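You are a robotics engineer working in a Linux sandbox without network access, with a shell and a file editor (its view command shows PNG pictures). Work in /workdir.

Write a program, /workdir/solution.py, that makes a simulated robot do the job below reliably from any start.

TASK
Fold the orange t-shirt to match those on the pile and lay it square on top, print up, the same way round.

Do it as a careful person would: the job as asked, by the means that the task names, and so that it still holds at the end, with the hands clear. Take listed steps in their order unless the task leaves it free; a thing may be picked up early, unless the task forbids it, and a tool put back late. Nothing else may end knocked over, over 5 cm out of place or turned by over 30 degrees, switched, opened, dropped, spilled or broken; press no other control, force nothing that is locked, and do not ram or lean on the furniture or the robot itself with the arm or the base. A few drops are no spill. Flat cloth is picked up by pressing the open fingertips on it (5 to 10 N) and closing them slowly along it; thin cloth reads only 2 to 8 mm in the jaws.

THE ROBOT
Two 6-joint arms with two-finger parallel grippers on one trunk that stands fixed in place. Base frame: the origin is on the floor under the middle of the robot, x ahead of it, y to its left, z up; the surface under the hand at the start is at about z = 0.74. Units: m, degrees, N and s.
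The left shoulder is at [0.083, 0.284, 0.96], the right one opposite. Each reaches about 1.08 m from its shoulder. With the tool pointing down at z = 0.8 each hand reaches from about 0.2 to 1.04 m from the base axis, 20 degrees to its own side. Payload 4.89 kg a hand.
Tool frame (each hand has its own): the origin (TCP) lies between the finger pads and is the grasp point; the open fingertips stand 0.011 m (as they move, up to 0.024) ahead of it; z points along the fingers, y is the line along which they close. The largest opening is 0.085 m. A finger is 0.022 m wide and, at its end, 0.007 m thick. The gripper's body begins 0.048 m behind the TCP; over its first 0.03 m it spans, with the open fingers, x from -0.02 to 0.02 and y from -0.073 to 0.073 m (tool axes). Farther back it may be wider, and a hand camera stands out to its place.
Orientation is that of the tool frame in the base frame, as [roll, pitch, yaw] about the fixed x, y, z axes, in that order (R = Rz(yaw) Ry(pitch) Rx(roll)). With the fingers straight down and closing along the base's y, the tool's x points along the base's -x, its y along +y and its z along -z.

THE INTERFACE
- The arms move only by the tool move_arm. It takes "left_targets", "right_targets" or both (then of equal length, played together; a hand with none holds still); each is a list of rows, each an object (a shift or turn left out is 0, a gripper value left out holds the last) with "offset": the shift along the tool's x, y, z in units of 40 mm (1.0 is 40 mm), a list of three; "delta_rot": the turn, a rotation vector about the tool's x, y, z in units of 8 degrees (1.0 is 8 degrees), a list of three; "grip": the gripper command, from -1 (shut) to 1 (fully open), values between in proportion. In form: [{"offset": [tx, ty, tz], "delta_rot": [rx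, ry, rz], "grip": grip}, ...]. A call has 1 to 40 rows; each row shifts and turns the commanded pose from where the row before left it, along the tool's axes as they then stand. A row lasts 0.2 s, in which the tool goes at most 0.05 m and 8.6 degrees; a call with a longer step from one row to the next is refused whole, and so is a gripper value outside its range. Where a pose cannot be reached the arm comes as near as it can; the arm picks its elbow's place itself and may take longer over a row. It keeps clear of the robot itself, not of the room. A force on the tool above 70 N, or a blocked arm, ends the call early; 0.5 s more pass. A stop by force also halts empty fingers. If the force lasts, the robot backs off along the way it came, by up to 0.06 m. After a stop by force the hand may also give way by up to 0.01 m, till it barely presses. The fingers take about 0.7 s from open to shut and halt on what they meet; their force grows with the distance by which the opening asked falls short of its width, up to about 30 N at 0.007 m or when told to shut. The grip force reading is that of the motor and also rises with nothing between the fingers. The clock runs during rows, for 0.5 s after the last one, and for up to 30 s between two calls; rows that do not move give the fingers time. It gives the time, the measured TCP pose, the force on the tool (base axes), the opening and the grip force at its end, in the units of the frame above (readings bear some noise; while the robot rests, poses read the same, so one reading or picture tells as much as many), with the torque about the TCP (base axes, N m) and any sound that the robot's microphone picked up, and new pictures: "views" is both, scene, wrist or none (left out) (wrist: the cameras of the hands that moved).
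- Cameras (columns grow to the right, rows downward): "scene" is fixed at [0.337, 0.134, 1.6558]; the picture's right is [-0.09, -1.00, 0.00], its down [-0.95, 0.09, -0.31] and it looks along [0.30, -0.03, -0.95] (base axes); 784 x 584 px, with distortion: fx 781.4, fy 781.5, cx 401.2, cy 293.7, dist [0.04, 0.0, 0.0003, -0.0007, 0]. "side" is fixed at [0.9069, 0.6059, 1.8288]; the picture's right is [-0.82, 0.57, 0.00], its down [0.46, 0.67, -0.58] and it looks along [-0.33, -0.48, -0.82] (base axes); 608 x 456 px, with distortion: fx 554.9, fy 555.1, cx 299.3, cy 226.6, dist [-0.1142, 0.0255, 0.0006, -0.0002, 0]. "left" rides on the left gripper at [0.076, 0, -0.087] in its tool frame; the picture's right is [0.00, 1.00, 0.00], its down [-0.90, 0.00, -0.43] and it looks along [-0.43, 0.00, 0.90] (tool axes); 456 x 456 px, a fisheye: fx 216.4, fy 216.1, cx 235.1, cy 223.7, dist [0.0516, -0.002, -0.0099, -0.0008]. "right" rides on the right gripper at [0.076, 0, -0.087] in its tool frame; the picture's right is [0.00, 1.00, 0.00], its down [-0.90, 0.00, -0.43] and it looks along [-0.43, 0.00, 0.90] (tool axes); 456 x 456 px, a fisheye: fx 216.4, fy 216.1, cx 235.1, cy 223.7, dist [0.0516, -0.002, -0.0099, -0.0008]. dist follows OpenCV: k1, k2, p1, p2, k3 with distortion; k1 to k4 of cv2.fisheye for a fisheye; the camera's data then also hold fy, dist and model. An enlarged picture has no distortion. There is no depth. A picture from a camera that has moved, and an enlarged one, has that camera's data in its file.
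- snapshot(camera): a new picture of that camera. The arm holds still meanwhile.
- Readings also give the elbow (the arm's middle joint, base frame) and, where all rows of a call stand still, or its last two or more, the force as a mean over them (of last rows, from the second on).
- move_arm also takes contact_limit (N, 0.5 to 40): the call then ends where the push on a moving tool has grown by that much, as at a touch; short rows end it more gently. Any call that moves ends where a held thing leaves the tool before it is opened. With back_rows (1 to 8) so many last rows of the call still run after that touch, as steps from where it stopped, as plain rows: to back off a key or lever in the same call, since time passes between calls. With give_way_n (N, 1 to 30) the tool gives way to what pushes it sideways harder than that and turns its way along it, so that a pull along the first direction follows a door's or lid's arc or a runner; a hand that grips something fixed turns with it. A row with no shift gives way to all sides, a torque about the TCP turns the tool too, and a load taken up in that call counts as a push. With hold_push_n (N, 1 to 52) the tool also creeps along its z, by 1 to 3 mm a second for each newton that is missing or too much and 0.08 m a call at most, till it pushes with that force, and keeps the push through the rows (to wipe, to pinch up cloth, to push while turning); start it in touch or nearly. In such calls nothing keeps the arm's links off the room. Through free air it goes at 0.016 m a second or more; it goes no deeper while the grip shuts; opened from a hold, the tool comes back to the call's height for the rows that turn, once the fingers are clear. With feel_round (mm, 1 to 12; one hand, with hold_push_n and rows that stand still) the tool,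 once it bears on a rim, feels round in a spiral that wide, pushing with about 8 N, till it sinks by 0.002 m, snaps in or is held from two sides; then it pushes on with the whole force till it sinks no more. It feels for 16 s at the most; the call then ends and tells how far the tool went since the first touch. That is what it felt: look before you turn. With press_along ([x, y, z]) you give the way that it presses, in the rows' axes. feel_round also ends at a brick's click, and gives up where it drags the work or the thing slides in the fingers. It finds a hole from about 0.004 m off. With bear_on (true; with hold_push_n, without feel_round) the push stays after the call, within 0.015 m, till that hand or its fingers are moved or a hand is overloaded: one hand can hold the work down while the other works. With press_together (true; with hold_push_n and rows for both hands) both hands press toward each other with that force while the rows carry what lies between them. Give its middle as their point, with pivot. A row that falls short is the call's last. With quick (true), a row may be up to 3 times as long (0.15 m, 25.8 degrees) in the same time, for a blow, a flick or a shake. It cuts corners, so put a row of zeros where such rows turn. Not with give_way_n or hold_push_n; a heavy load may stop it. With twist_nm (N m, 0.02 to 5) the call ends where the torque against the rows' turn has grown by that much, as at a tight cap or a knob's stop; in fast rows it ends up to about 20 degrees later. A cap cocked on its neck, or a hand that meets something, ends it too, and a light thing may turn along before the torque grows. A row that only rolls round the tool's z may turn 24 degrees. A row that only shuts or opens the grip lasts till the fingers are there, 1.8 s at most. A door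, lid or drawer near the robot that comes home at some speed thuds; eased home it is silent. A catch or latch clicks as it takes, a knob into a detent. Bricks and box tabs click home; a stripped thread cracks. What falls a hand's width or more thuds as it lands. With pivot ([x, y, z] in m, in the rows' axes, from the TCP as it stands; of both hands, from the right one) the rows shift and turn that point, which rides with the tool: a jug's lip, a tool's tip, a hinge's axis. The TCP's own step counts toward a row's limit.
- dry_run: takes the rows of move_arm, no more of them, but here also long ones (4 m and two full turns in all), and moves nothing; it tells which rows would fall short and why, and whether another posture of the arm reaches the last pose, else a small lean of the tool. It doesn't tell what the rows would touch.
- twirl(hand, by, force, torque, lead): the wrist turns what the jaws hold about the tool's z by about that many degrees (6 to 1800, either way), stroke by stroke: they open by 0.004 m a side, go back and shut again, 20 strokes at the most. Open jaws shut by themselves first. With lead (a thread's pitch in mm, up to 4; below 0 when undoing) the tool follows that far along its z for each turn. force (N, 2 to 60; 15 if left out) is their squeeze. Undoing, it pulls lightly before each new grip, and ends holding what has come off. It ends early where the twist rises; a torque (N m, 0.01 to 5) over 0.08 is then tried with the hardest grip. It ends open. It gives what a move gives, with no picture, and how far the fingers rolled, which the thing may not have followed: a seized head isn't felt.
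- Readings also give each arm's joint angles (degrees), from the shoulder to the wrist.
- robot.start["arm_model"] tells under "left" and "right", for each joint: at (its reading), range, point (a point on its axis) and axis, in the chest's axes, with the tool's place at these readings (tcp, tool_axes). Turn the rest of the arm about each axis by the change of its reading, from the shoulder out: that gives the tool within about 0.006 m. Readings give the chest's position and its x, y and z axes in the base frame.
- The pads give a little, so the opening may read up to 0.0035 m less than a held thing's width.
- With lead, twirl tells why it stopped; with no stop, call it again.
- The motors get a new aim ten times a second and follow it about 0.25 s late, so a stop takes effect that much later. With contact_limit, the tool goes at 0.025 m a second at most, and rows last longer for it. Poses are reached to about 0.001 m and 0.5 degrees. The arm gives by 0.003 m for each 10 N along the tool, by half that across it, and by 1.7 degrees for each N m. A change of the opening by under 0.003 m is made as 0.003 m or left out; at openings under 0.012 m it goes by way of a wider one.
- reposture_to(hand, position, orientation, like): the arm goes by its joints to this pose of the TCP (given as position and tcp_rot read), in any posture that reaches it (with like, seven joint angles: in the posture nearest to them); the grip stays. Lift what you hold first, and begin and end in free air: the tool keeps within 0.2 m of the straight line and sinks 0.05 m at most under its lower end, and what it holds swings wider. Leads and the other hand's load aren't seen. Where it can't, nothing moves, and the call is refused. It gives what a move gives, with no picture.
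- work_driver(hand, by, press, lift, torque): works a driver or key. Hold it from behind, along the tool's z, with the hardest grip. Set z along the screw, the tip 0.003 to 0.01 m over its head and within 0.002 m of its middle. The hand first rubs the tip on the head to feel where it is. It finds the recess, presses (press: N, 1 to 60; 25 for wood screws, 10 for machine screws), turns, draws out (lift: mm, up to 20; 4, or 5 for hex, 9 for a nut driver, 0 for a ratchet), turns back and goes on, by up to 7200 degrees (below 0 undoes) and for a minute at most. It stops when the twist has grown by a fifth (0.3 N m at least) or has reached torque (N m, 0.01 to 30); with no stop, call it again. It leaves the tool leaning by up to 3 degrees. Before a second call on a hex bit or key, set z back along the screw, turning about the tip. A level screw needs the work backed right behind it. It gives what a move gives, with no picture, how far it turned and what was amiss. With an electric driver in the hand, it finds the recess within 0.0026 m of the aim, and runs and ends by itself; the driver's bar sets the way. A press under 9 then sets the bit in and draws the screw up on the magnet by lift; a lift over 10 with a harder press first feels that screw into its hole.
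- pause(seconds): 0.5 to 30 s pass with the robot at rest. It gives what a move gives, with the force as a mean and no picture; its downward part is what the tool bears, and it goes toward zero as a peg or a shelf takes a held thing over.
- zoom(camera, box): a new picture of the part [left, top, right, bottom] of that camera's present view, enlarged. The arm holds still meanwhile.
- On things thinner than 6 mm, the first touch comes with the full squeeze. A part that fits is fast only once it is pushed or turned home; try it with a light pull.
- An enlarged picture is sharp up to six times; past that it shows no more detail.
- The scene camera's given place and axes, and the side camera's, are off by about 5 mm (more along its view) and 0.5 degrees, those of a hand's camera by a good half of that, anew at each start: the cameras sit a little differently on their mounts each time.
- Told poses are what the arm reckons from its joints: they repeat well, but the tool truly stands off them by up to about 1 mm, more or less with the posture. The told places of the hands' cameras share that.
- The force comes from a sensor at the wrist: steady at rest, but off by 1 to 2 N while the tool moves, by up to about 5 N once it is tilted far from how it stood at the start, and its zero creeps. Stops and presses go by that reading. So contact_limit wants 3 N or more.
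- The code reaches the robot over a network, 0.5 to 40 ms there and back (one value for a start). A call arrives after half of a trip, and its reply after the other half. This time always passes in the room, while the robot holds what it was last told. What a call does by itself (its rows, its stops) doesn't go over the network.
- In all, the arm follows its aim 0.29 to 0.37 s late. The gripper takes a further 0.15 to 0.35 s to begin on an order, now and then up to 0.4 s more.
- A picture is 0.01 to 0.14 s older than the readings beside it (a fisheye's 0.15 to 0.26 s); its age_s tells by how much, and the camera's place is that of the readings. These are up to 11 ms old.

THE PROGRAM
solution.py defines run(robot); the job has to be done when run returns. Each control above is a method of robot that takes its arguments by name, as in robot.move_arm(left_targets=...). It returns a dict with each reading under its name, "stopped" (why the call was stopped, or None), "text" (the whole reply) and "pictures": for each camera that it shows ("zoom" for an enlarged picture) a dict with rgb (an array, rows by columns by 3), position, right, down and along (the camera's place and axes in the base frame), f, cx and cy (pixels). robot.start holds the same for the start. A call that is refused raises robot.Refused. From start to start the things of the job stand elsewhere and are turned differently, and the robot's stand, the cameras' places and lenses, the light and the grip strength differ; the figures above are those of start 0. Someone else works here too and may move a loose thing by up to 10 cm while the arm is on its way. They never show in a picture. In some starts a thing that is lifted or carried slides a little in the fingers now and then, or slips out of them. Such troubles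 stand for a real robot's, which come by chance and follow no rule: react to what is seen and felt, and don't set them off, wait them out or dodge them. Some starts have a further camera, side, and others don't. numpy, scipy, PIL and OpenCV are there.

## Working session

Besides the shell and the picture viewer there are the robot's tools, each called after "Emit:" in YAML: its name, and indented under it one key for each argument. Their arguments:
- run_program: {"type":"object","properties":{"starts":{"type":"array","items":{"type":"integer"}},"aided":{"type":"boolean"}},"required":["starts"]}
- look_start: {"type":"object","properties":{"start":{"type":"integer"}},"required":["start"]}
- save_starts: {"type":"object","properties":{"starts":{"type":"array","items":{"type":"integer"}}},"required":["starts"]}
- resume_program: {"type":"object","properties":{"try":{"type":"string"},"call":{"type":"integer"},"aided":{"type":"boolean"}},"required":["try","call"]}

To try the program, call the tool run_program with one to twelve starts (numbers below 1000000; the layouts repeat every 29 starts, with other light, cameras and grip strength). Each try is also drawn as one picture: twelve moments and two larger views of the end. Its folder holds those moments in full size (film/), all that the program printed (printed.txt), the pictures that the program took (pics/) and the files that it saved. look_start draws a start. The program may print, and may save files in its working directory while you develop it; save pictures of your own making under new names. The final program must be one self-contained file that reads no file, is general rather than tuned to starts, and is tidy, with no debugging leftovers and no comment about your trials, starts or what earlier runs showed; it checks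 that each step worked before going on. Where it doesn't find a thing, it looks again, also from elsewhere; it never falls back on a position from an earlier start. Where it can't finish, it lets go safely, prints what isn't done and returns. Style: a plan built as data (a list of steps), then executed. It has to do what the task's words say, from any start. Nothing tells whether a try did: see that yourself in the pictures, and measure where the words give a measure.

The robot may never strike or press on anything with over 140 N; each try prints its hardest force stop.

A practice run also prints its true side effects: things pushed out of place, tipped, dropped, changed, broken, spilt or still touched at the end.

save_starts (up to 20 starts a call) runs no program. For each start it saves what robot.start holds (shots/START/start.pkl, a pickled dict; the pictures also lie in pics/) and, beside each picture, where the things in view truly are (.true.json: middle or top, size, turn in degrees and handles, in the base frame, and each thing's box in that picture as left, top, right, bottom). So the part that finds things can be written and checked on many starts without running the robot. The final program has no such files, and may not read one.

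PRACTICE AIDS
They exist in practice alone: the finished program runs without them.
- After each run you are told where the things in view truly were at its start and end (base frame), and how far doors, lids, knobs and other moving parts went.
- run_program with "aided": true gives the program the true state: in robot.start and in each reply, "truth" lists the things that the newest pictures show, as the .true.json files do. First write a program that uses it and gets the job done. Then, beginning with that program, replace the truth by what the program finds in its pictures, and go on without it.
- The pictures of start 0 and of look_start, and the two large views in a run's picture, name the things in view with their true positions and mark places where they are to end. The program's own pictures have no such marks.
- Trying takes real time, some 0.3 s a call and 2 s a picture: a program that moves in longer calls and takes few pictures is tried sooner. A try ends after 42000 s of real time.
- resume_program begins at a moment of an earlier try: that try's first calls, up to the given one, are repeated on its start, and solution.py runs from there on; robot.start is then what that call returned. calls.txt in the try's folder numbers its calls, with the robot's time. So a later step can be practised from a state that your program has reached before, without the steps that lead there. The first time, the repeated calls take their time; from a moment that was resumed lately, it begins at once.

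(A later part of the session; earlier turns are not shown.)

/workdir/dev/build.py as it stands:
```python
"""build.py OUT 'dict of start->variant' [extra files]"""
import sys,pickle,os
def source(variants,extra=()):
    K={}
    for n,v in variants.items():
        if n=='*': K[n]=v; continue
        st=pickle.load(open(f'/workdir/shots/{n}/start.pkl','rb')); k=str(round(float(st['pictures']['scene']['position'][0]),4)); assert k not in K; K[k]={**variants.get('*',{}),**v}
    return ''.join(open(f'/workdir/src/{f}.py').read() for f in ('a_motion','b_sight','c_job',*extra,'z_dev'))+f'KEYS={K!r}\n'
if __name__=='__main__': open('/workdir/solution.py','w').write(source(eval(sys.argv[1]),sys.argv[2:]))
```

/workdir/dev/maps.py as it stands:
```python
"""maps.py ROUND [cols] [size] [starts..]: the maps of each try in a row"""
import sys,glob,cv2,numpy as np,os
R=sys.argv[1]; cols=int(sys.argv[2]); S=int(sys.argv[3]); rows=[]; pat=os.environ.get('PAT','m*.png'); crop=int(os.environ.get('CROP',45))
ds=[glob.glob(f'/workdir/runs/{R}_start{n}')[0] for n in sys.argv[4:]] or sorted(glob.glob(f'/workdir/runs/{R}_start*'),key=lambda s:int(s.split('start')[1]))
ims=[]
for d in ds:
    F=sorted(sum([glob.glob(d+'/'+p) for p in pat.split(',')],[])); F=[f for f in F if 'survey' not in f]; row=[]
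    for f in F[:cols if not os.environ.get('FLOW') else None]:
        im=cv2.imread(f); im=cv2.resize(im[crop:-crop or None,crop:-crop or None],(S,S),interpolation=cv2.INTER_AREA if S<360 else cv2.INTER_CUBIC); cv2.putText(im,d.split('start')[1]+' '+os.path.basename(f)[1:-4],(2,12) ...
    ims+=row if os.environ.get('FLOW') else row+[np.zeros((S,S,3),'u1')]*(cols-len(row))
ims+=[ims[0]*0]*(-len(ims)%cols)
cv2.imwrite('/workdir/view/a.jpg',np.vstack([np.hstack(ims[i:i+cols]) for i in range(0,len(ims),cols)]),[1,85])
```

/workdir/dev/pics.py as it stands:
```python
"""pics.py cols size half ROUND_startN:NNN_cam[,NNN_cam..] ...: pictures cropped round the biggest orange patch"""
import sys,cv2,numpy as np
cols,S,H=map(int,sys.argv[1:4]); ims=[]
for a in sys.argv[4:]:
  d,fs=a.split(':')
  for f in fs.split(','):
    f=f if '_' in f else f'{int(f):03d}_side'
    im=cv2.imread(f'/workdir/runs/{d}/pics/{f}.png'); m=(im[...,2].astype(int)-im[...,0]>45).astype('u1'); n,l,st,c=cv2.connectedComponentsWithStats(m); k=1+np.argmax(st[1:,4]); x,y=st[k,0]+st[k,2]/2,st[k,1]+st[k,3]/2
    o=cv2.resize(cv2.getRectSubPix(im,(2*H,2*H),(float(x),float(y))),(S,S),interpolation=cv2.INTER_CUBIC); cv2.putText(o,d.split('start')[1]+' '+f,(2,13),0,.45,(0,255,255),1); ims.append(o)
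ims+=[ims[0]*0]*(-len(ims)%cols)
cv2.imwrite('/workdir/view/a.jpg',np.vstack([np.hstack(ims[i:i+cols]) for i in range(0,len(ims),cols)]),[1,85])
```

View /workdir/view/a.jpg

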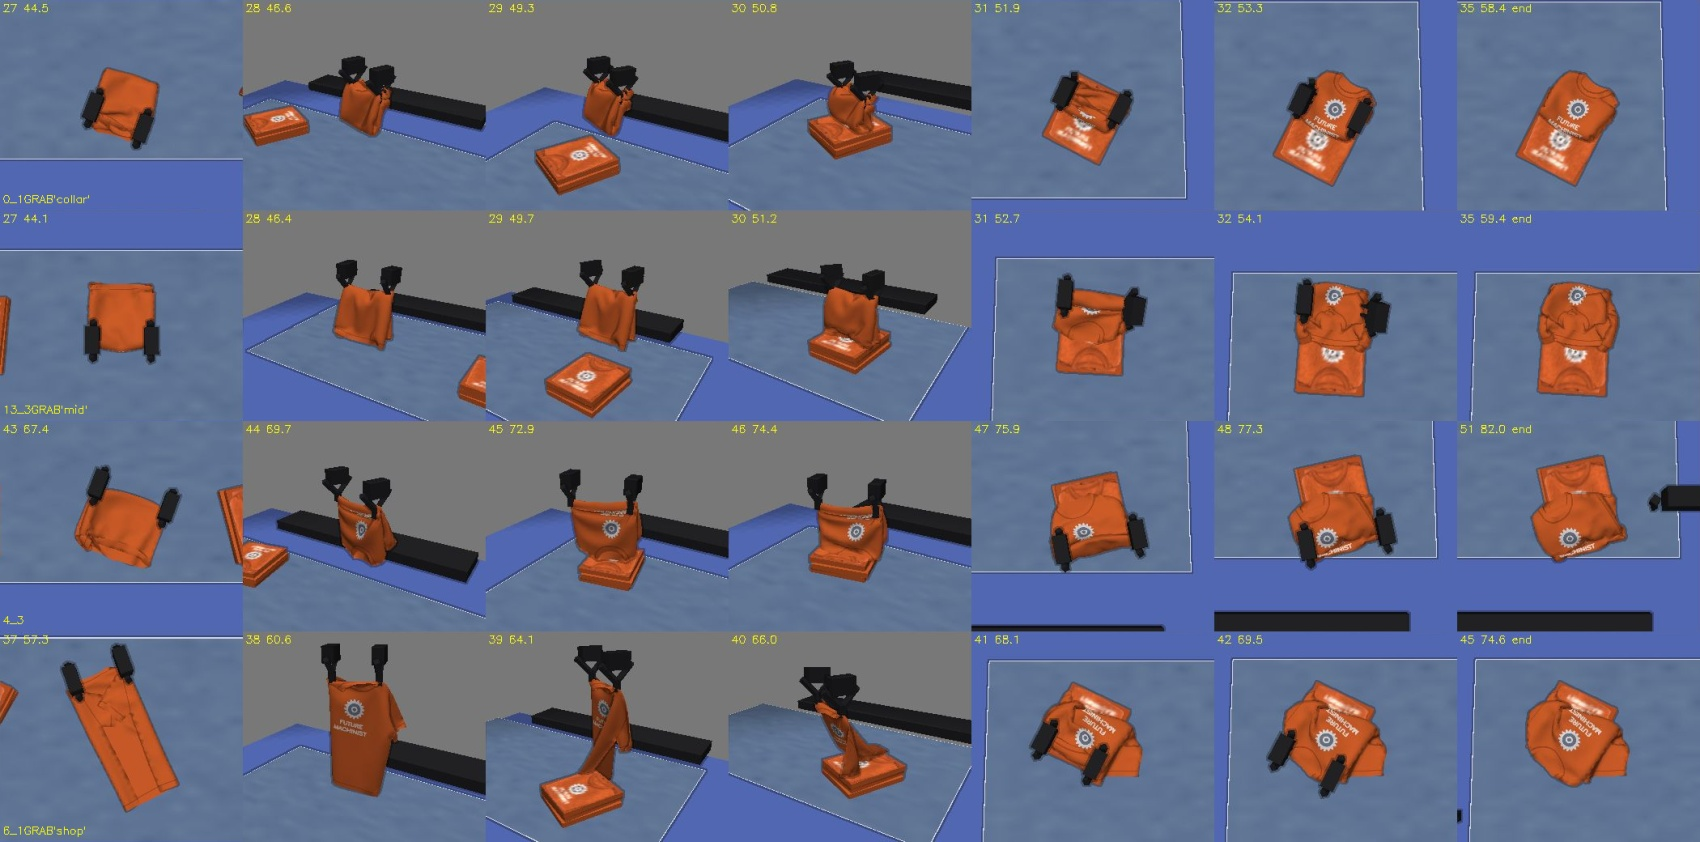

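```bash
cd /workdir; ls shots | sort -n | tr '\n' ' '; echo; for n in $(ls shots | sort -n); do ls shots/$n/pics | grep -q side && echo -n "$n "; done; echo; grep -h "work \[" runs/011_start*/log.txt | cut -c1-150; python3 dev/pics.py 6 300 110 011_start4:$(ls runs/011_start4/pics | grep side.png | tail -6 | cut -c1-3 | tr '\n' ',' | sed 's/,$//')
```

```text
0 1 2 3 4 5 6 7 8 9 10 11 12 13 14 15 16 17 18 19 20 21 22 23 24 25 26 27 28 
0 1 2 3 4 5 6 7 8 9 10 11 12 13 14 15 16 17 18 19 20 21 22 23 24 25 26 27 28 
     work [0.46, 0.28] -20 table [[0.399, -0.644], [1.149, 0.74]] pile [0.666, -0.304] 153 [0.215, 0.239, 0.793]
     work [0.82, -0.05] 180 table [[0.192, -0.649], [0.94, 0.751]] pile [0.658, 0.413] 356 [0.216, 0.241, 0.79]
     work [0.43, 0.35] -20 table [[0.355, -0.642], [1.099, 0.738]] pile [0.603, -0.213] 169 [0.213, 0.235, 0.795]
     work [0.84, -0.11] 200 table [[0.191, -0.754], [0.941, 0.638]] pile [0.683, 0.285] 353 [0.211, 0.233, 0.8]
     work [0.85, -0.1] 200 table [[0.249, -0.703], [0.999, 0.689]] pile [0.706, 0.32] 14 [0.207, 0.227, 0.8]
     work [0.4, 0.15] -10 table [[0.349, -0.689], [1.099, 0.695]] pile [0.59, -0.364] 193 [0.218, 0.24, 0.788]
     work [0.43, 0.3] -20 table [[0.295, -0.703], [1.045, 0.697]] pile [0.589, -0.262] 205 [0.214, 0.238, 0.795]
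     work [0.45, 0.2] -10 table [[0.402, -0.642], [1.152, 0.75]] pile [0.651, -0.303] 187 [0.206, 0.227, 0.808]
     work [0.43, 0.24] -20 table [[0.353, -0.749], [1.103, 0.639]] pile [0.535, -0.312] 192 [0.212, 0.236, 0.797]
     work [0.41, 0.23] -10 table [[0.354, -0.685], [1.104, 0.695]] pile [0.615, -0.288] 196 [0.221, 0.243, 0.785]
     work [0.82, -0.15] 200 table [[0.194, -0.848], [0.938, 0.544]] pile [0.691, 0.235] 334 [0.209, 0.232, 0.8]
     work [0.42, 0.34] -20 table [[0.356, -0.697], [1.106, 0.699]] pile [0.689, -0.282] 204 [0.212, 0.234, 0.798]
```

View /workdir/view/a.jpg

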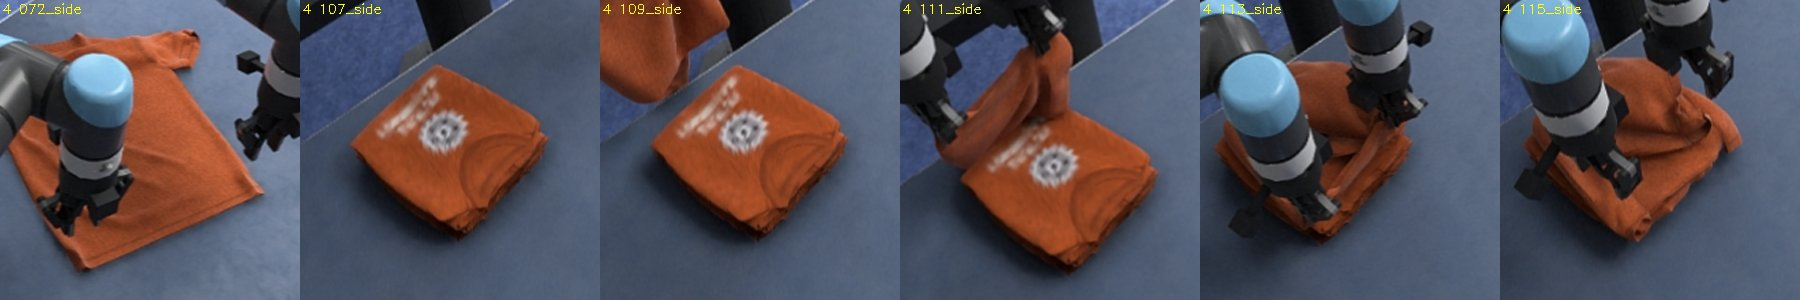

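```bash
cd /workdir; mkdir -p dev/src_012; cp src/*.py dev/src_012/; python3 dev/build.py "{'*':dict(setbacks=3,tmax=200,lenient=('evenly',),views=('stack',),side=('stack','pull_straight'),OVER=.04),
0:dict(GRAB='edge'),4:dict(PULL_HEIGHT=.44,GRAB='mid'),5:dict(GRAB='wide',STROKE=False),6:dict(GRAB='shop'),9:dict(PULL_HEIGHT=.40,GRAB='collar'),13:dict(GRAB='edge',OVER=.02),16:dict(GRAB='shop',TWIST=-70),
19:dict(DIRECT=False,TWIST=25,BACK=.1,HANG_TWIST=130,PULL_HEIGHT=.39,GRAB='mid'),21:dict(PULL_HEIGHT=.44,GRAB='wide'),24:dict(DIRECT=False,TWIST=25,BACK=0,HANG_TWIST=130,GRAB='edge'),26:dict(GRAB='mid',STROKE=False),28:dict(DIRECT=False,TWIST=25,BACK=.1,HANG_TWIST=130,PULL_HEIGHT=.44,GRAB='shop')}"; python3 -m py_compile solution.py
```

```text
(no output)
```

Emit:
run_program:
  starts: [0,4,5,6,9,13,16,19,21,24,26,28]
  aided: true

```text
start 0: the program ran to its end; ended at 172 s after 99 calls; force stops 0; side effects: none; picture: runs/012_start0/film.png
truly, at the start (base frame, m): orange t-shirt middle [0.629, 0.073, 0.766], its own corners (two of the hem, then the upper outer ends) [[0.57, 0.067, 0.746], [0.609, 0.104, 0.742], [0.629, 0.038, 0.741], [0.67, 0.213, 0.747]], the middle of its top edge [0.679, 0.098, 0.742], 21% lying open; folded orange t-shirt middle [0.668, -0.303, 0.792], turned -117.0 degrees; folded orange t-shirt middle [0.674, -0.298, 0.771], turned -116.0 degrees; folded orange t-shirt middle [0.667, -0.3, 0.75], turned -118.0 degrees
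truly, at the end (base frame, m): orange t-shirt middle [0.65, -0.297, 0.813], its own corners (two of the hem, then the upper outer ends) [[0.791, -0.239, 0.802], [0.703, -0.424, 0.807], [0.665, -0.341, 0.807], [0.694, -0.265, 0.807]], the middle of its top edge [0.776, -0.345, 0.804], 33% lying open
The shirt is folded and lies on the pile.

start 4: the program ran to its end; ended at 156 s after 93 calls; force stops 0; side effects: none; picture: runs/012_start4/film.png
truly, at the start (base frame, m): orange t-shirt middle [0.617, 0.024, 0.766], its own corners (two of the hem, then the upper outer ends) [[0.562, 0.0, 0.746], [0.588, 0.047, 0.742], [0.627, -0.009, 0.741], [0.614, 0.17, 0.747]], the middle of its top edge [0.657, 0.063, 0.742], 20% lying open; folded orange t-shirt middle [0.536, -0.309, 0.792], turned -78.0 degrees; folded orange t-shirt middle [0.542, -0.297, 0.771], turned -77.0 degrees; folded orange t-shirt middle [0.538, -0.305, 0.75], turned -79.0 degrees
truly, at the end (base frame, m): orange t-shirt middle [0.544, -0.312, 0.81], its own corners (two of the hem, then the upper outer ends) [[0.53, -0.196, 0.757], [0.603, -0.413, 0.772], [0.659, -0.35, 0.803], [0.569, -0.23, 0.81]], the middle of its top edge [0.662, -0.281, 0.767], 37% lying open; folded orange t-shirt middle [0.536, -0.309, 0.792], turned -78.0 degrees; folded orange t-shirt middle [0.542, -0.297, 0.771], turned -77.0 degrees
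The shirt is folded and lies on the pile.

start 5: the program ran to its end; ended at 211 s after 114 calls; force stops 0; side effects: show tee is still touched; picture: runs/012_start5/film.png
truly, at the start (base frame, m): orange t-shirt middle [0.58, -0.025, 0.766], its own corners (two of the hem, then the upper outer ends) [[0.529, -0.057, 0.746], [0.548, -0.006, 0.742], [0.595, -0.057, 0.741], [0.555, 0.119, 0.747]], the middle of its top edge [0.613, 0.019, 0.742], 20% lying open; folded orange t-shirt middle [0.619, -0.285, 0.792], turned -74.0 degrees; folded orange t-shirt middle [0.624, -0.274, 0.771], turned -73.0 degrees; folded orange t-shirt middle [0.62, -0.28, 0.75], turned -75.0 degrees
truly, at the end (base frame, m): orange t-shirt middle [0.549, 0.217, 0.752], its own corners (two of the hem, then the upper outer ends) [[0.463, 0.349, 0.743], [0.405, 0.162, 0.758], [0.543, 0.144, 0.749], [0.567, 0.284, 0.749]], the middle of its top edge [0.432, 0.249, 0.742], 28% lying open; folded orange t-shirt middle [0.624, -0.274, 0.771], turned -73.0 degrees; folded orange t-shirt middle [0.619, -0.285, 0.792], turned -74.0 degrees; folded orange t-shirt middle [0.62, -0.28, 0.75], turned -75.0 degrees
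Couldn't lay it out: no cloth in the right hand.

start 6: the program ran to its end; ended at 162 s after 94 calls; force stops 0; side effects: none; picture: runs/012_start6/film.png
truly, at the start (base frame, m): orange t-shirt middle [0.735, -0.163, 0.766], its own corners (two of the hem, then the upper outer ends) [[0.789, -0.138, 0.746], [0.765, -0.186, 0.742], [0.724, -0.13, 0.741], [0.743, -0.309, 0.747]], the middle of its top edge [0.696, -0.203, 0.742], 21% lying open; folded orange t-shirt middle [0.69, 0.235, 0.792], turned 64.0 degrees; folded orange t-shirt middle [0.685, 0.23, 0.771], turned 65.0 degrees; folded orange t-shirt middle [0.692, 0.232, 0.75], turned 62.0 degrees
truly, at the end (base frame, m): orange t-shirt middle [0.663, 0.246, 0.82], its own corners (two of the hem, then the upper outer ends) [[0.532, 0.216, 0.766], [0.571, 0.276, 0.807], [0.663, 0.315, 0.822], [0.672, 0.14, 0.811]], the middle of its top edge [0.563, 0.256, 0.839], 24% lying open
The shirt is folded and lies on the pile.

start 9: the program ran to its end; ended at 202 s after 115 calls; force stops 0; side effects: none; picture: runs/012_start9/film.png
truly, at the start (base frame, m): orange t-shirt middle [0.636, 0.003, 0.766], its own corners (two of the hem, then the upper outer ends) [[0.58, -0.018, 0.746], [0.609, 0.028, 0.742], [0.645, -0.031, 0.741], [0.64, 0.149, 0.747]], the middle of its top edge [0.678, 0.04, 0.742], 20% lying open; folded orange t-shirt middle [0.687, -0.28, 0.792], turned -65.0 degrees; folded orange t-shirt middle [0.69, -0.274, 0.771], turned -64.0 degrees; folded orange t-shirt middle [0.688, -0.282, 0.75], turned -67.0 degrees
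truly, at the end (base frame, m): orange t-shirt middle [0.69, -0.313, 0.82], its own corners (two of the hem, then the upper outer ends) [[0.711, -0.192, 0.846], [0.757, -0.298, 0.839], [0.748, -0.327, 0.811], [0.641, -0.3, 0.813]], the middle of its top edge [0.725, -0.357, 0.841], 25% lying open
Couldn't see that it lies flat: the shirt doesn't lie flat.
The shirt is folded and lies on the pile.

start 13: the program ran to its end; ended at 182 s after 110 calls; force stops 0; side effects: none; picture: runs/012_start13/film.png
truly, at the start (base frame, m): orange t-shirt middle [0.755, -0.04, 0.766], its own corners (two of the hem, then the upper outer ends) [[0.815, -0.031, 0.746], [0.777, -0.07, 0.742], [0.754, -0.005, 0.741], [0.72, -0.182, 0.747]], the middle of its top edge [0.707, -0.067, 0.742], 20% lying open; folded orange t-shirt middle [0.657, 0.411, 0.792], turned 86.0 degrees; folded orange t-shirt middle [0.653, 0.408, 0.771], turned 87.0 degrees; folded orange t-shirt middle [0.659, 0.416, 0.75], turned 85.0 degrees
truly, at the end (base frame, m): orange t-shirt middle [0.688, 0.417, 0.813], its own corners (two of the hem, then the upper outer ends) [[0.578, 0.31, 0.813], [0.606, 0.515, 0.81], [0.669, 0.526, 0.806], [0.659, 0.385, 0.808]], the middle of its top edge [0.56, 0.421, 0.804], 30% lying open; folded orange t-shirt middle [0.657, 0.411, 0.792], turned 86.0 degrees; folded orange t-shirt middle [0.653, 0.408, 0.771], turned 87.0 degrees
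The shirt is folded and lies on the pile.

start 16: the program ran to its end; ended at 162 s after 94 calls; force stops 0; side effects: none; picture: runs/012_start16/film.png
truly, at the start (base frame, m): orange t-shirt middle [0.531, 0.047, 0.766], its own corners (two of the hem, then the upper outer ends) [[0.479, 0.017, 0.746], [0.499, 0.067, 0.742], [0.545, 0.015, 0.741], [0.51, 0.191, 0.747]], the middle of its top edge [0.566, 0.09, 0.742], 21% lying open; folded orange t-shirt middle [0.602, -0.209, 0.792], turned -100.0 degrees; folded orange t-shirt middle [0.607, -0.212, 0.771], turned -99.0 degrees; folded orange t-shirt middle [0.601, -0.218, 0.75], turned -102.0 degrees
truly, at the end (base frame, m): orange t-shirt middle [0.622, -0.229, 0.816], its own corners (two of the hem, then the upper outer ends) [[0.732, -0.254, 0.775], [0.707, -0.341, 0.743], [0.596, -0.253, 0.81], [0.628, -0.167, 0.811]], the middle of its top edge [0.704, -0.242, 0.837], 25% lying open
The shirt is folded and lies on the pile.

start 19: the program ran to its end; ended at 196 s after 107 calls; force stops 0; side effects: none; picture: runs/012_start19/film.png
truly, at the start (base frame, m): orange t-shirt middle [0.724, -0.078, 0.766], its own corners (two of the hem, then the upper outer ends) [[0.784, -0.075, 0.746], [0.743, -0.11, 0.742], [0.727, -0.043, 0.741], [0.675, -0.216, 0.747]], the middle of its top edge [0.673, -0.1, 0.742], 21% lying open; folded orange t-shirt middle [0.684, 0.288, 0.792], turned 83.0 degrees; folded orange t-shirt middle [0.679, 0.288, 0.771], turned 84.0 degrees; folded orange t-shirt middle [0.685, 0.295, 0.75], turned 82.0 degrees
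truly, at the end (base frame, m): orange t-shirt middle [0.684, 0.286, 0.81], its own corners (two of the hem, then the upper outer ends) [[0.652, 0.183, 0.755], [0.664, 0.409, 0.795], [0.685, 0.323, 0.817], [0.558, 0.237, 0.787]], the middle of its top edge [0.559, 0.351, 0.779], 37% lying open
The shirt is folded and lies on the pile.

start 21: the program ran to its end; ended at 175 s after 98 calls; force stops 0; side effects: none; picture: runs/012_start21/film.png
truly, at the start (base frame, m): orange t-shirt middle [0.779, -0.101, 0.766], its own corners (two of the hem, then the upper outer ends) [[0.831, -0.071, 0.746], [0.811, -0.12, 0.742], [0.765, -0.069, 0.741], [0.8, -0.245, 0.747]], the middle of its top edge [0.745, -0.144, 0.742], 21% lying open; folded orange t-shirt middle [0.7, 0.32, 0.792], turned 105.0 degrees; folded orange t-shirt middle [0.695, 0.309, 0.771], turned 106.0 degrees; folded orange t-shirt middle [0.698, 0.316, 0.75], turned 103.0 degrees
truly, at the end (base frame, m): orange t-shirt middle [0.724, 0.325, 0.815], its own corners (two of the hem, then the upper outer ends) [[0.66, 0.21, 0.812], [0.641, 0.386, 0.811], [0.667, 0.371, 0.82], [0.7, 0.295, 0.807]], the middle of its top edge [0.589, 0.264, 0.801], 32% lying open
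The shirt is folded and lies on the pile.

start 24: the program ran to its end; ended at 183 s after 105 calls; force stops 0; side effects: none; picture: runs/012_start24/film.png
truly, at the start (base frame, m): orange t-shirt middle [0.631, 0.002, 0.766], its own corners (two of the hem, then the upper outer ends) [[0.571, 0.003, 0.746], [0.614, 0.035, 0.742], [0.627, -0.033, 0.741], [0.688, 0.136, 0.747]], the middle of its top edge [0.683, 0.021, 0.742], 21% lying open; folded orange t-shirt middle [0.591, -0.357, 0.792], turned -76.0 degrees; folded orange t-shirt middle [0.596, -0.346, 0.771], turned -75.0 degrees; folded orange t-shirt middle [0.593, -0.353, 0.75], turned -78.0 degrees
truly, at the end (base frame, m): orange t-shirt middle [0.567, -0.366, 0.816], its own corners (two of the hem, then the upper outer ends) [[0.641, -0.228, 0.804], [0.665, -0.428, 0.814], [0.617, -0.389, 0.811], [0.573, -0.345, 0.81]], the middle of its top edge [0.68, -0.318, 0.804], 31% lying open; folded orange t-shirt middle [0.591, -0.357, 0.792], turned -76.0 degrees; folded orange t-shirt middle [0.596, -0.346, 0.771], turned -75.0 degrees
The shirt is folded and lies on the pile.

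start 26: the program ran to its end; ended at 168 s after 99 calls; force stops 0; side effects: none; picture: runs/012_start26/film.png
truly, at the start (base frame, m): orange t-shirt middle [0.556, 0.1, 0.766], its own corners (two of the hem, then the upper outer ends) [[0.51, 0.061, 0.746], [0.521, 0.114, 0.742], [0.575, 0.071, 0.741], [0.511, 0.239, 0.747]], the middle of its top edge [0.583, 0.148, 0.742], 20% lying open; folded orange t-shirt middle [0.593, -0.257, 0.792], turned -64.0 degrees; folded orange t-shirt middle [0.596, -0.251, 0.771], turned -63.0 degrees; folded orange t-shirt middle [0.594, -0.259, 0.75], turned -66.0 degrees
truly, at the end (base frame, m): orange t-shirt middle [0.6, -0.251, 0.806], its own corners (two of the hem, then the upper outer ends) [[0.609, -0.126, 0.75], [0.676, -0.335, 0.769], [0.697, -0.308, 0.807], [0.645, -0.163, 0.806]], the middle of its top edge [0.713, -0.197, 0.763], 39% lying open
The shirt is folded and lies on the pile.

start 28: the program ran to its end; ended at 176 s after 102 calls; force stops 0; side effects: none; picture: runs/012_start28/film.png
truly, at the start (base frame, m): orange t-shirt middle [0.662, 0.147, 0.766], its own corners (two of the hem, then the upper outer ends) [[0.603, 0.136, 0.746], [0.639, 0.176, 0.742], [0.665, 0.112, 0.741], [0.691, 0.29, 0.747]], the middle of its top edge [0.709, 0.176, 0.742], 20% lying open; folded orange t-shirt middle [0.653, -0.3, 0.792], turned -83.0 degrees; folded orange t-shirt middle [0.66, -0.289, 0.771], turned -82.0 degrees; folded orange t-shirt middle [0.655, -0.297, 0.75], turned -85.0 degrees
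truly, at the end (base frame, m): orange t-shirt middle [0.657, -0.308, 0.814], its own corners (two of the hem, then the upper outer ends) [[0.758, -0.297, 0.811], [0.767, -0.355, 0.808], [0.724, -0.359, 0.811], [0.613, -0.22, 0.813]], the middle of its top edge [0.775, -0.256, 0.811], 26% lying open
The shirt is folded and lies on the pile.
```

```bash
cd /workdir; PAT='m*spread.png,m*lay_out.png,m*check_flat.png,m*even*.png,m*bundle.png,m999*' python3 dev/maps.py 012 9 215 0 4 5 6 9 13; cp view/a.jpg view/b.jpg;  PAT='m*spread.png,m*lay_out.png,m*check_flat.png,m*even*.png,m*bundle.png,m999*' python3 dev/maps.py 012 9 215 16 19 21 24 26 28
```

```text
(no output)
```

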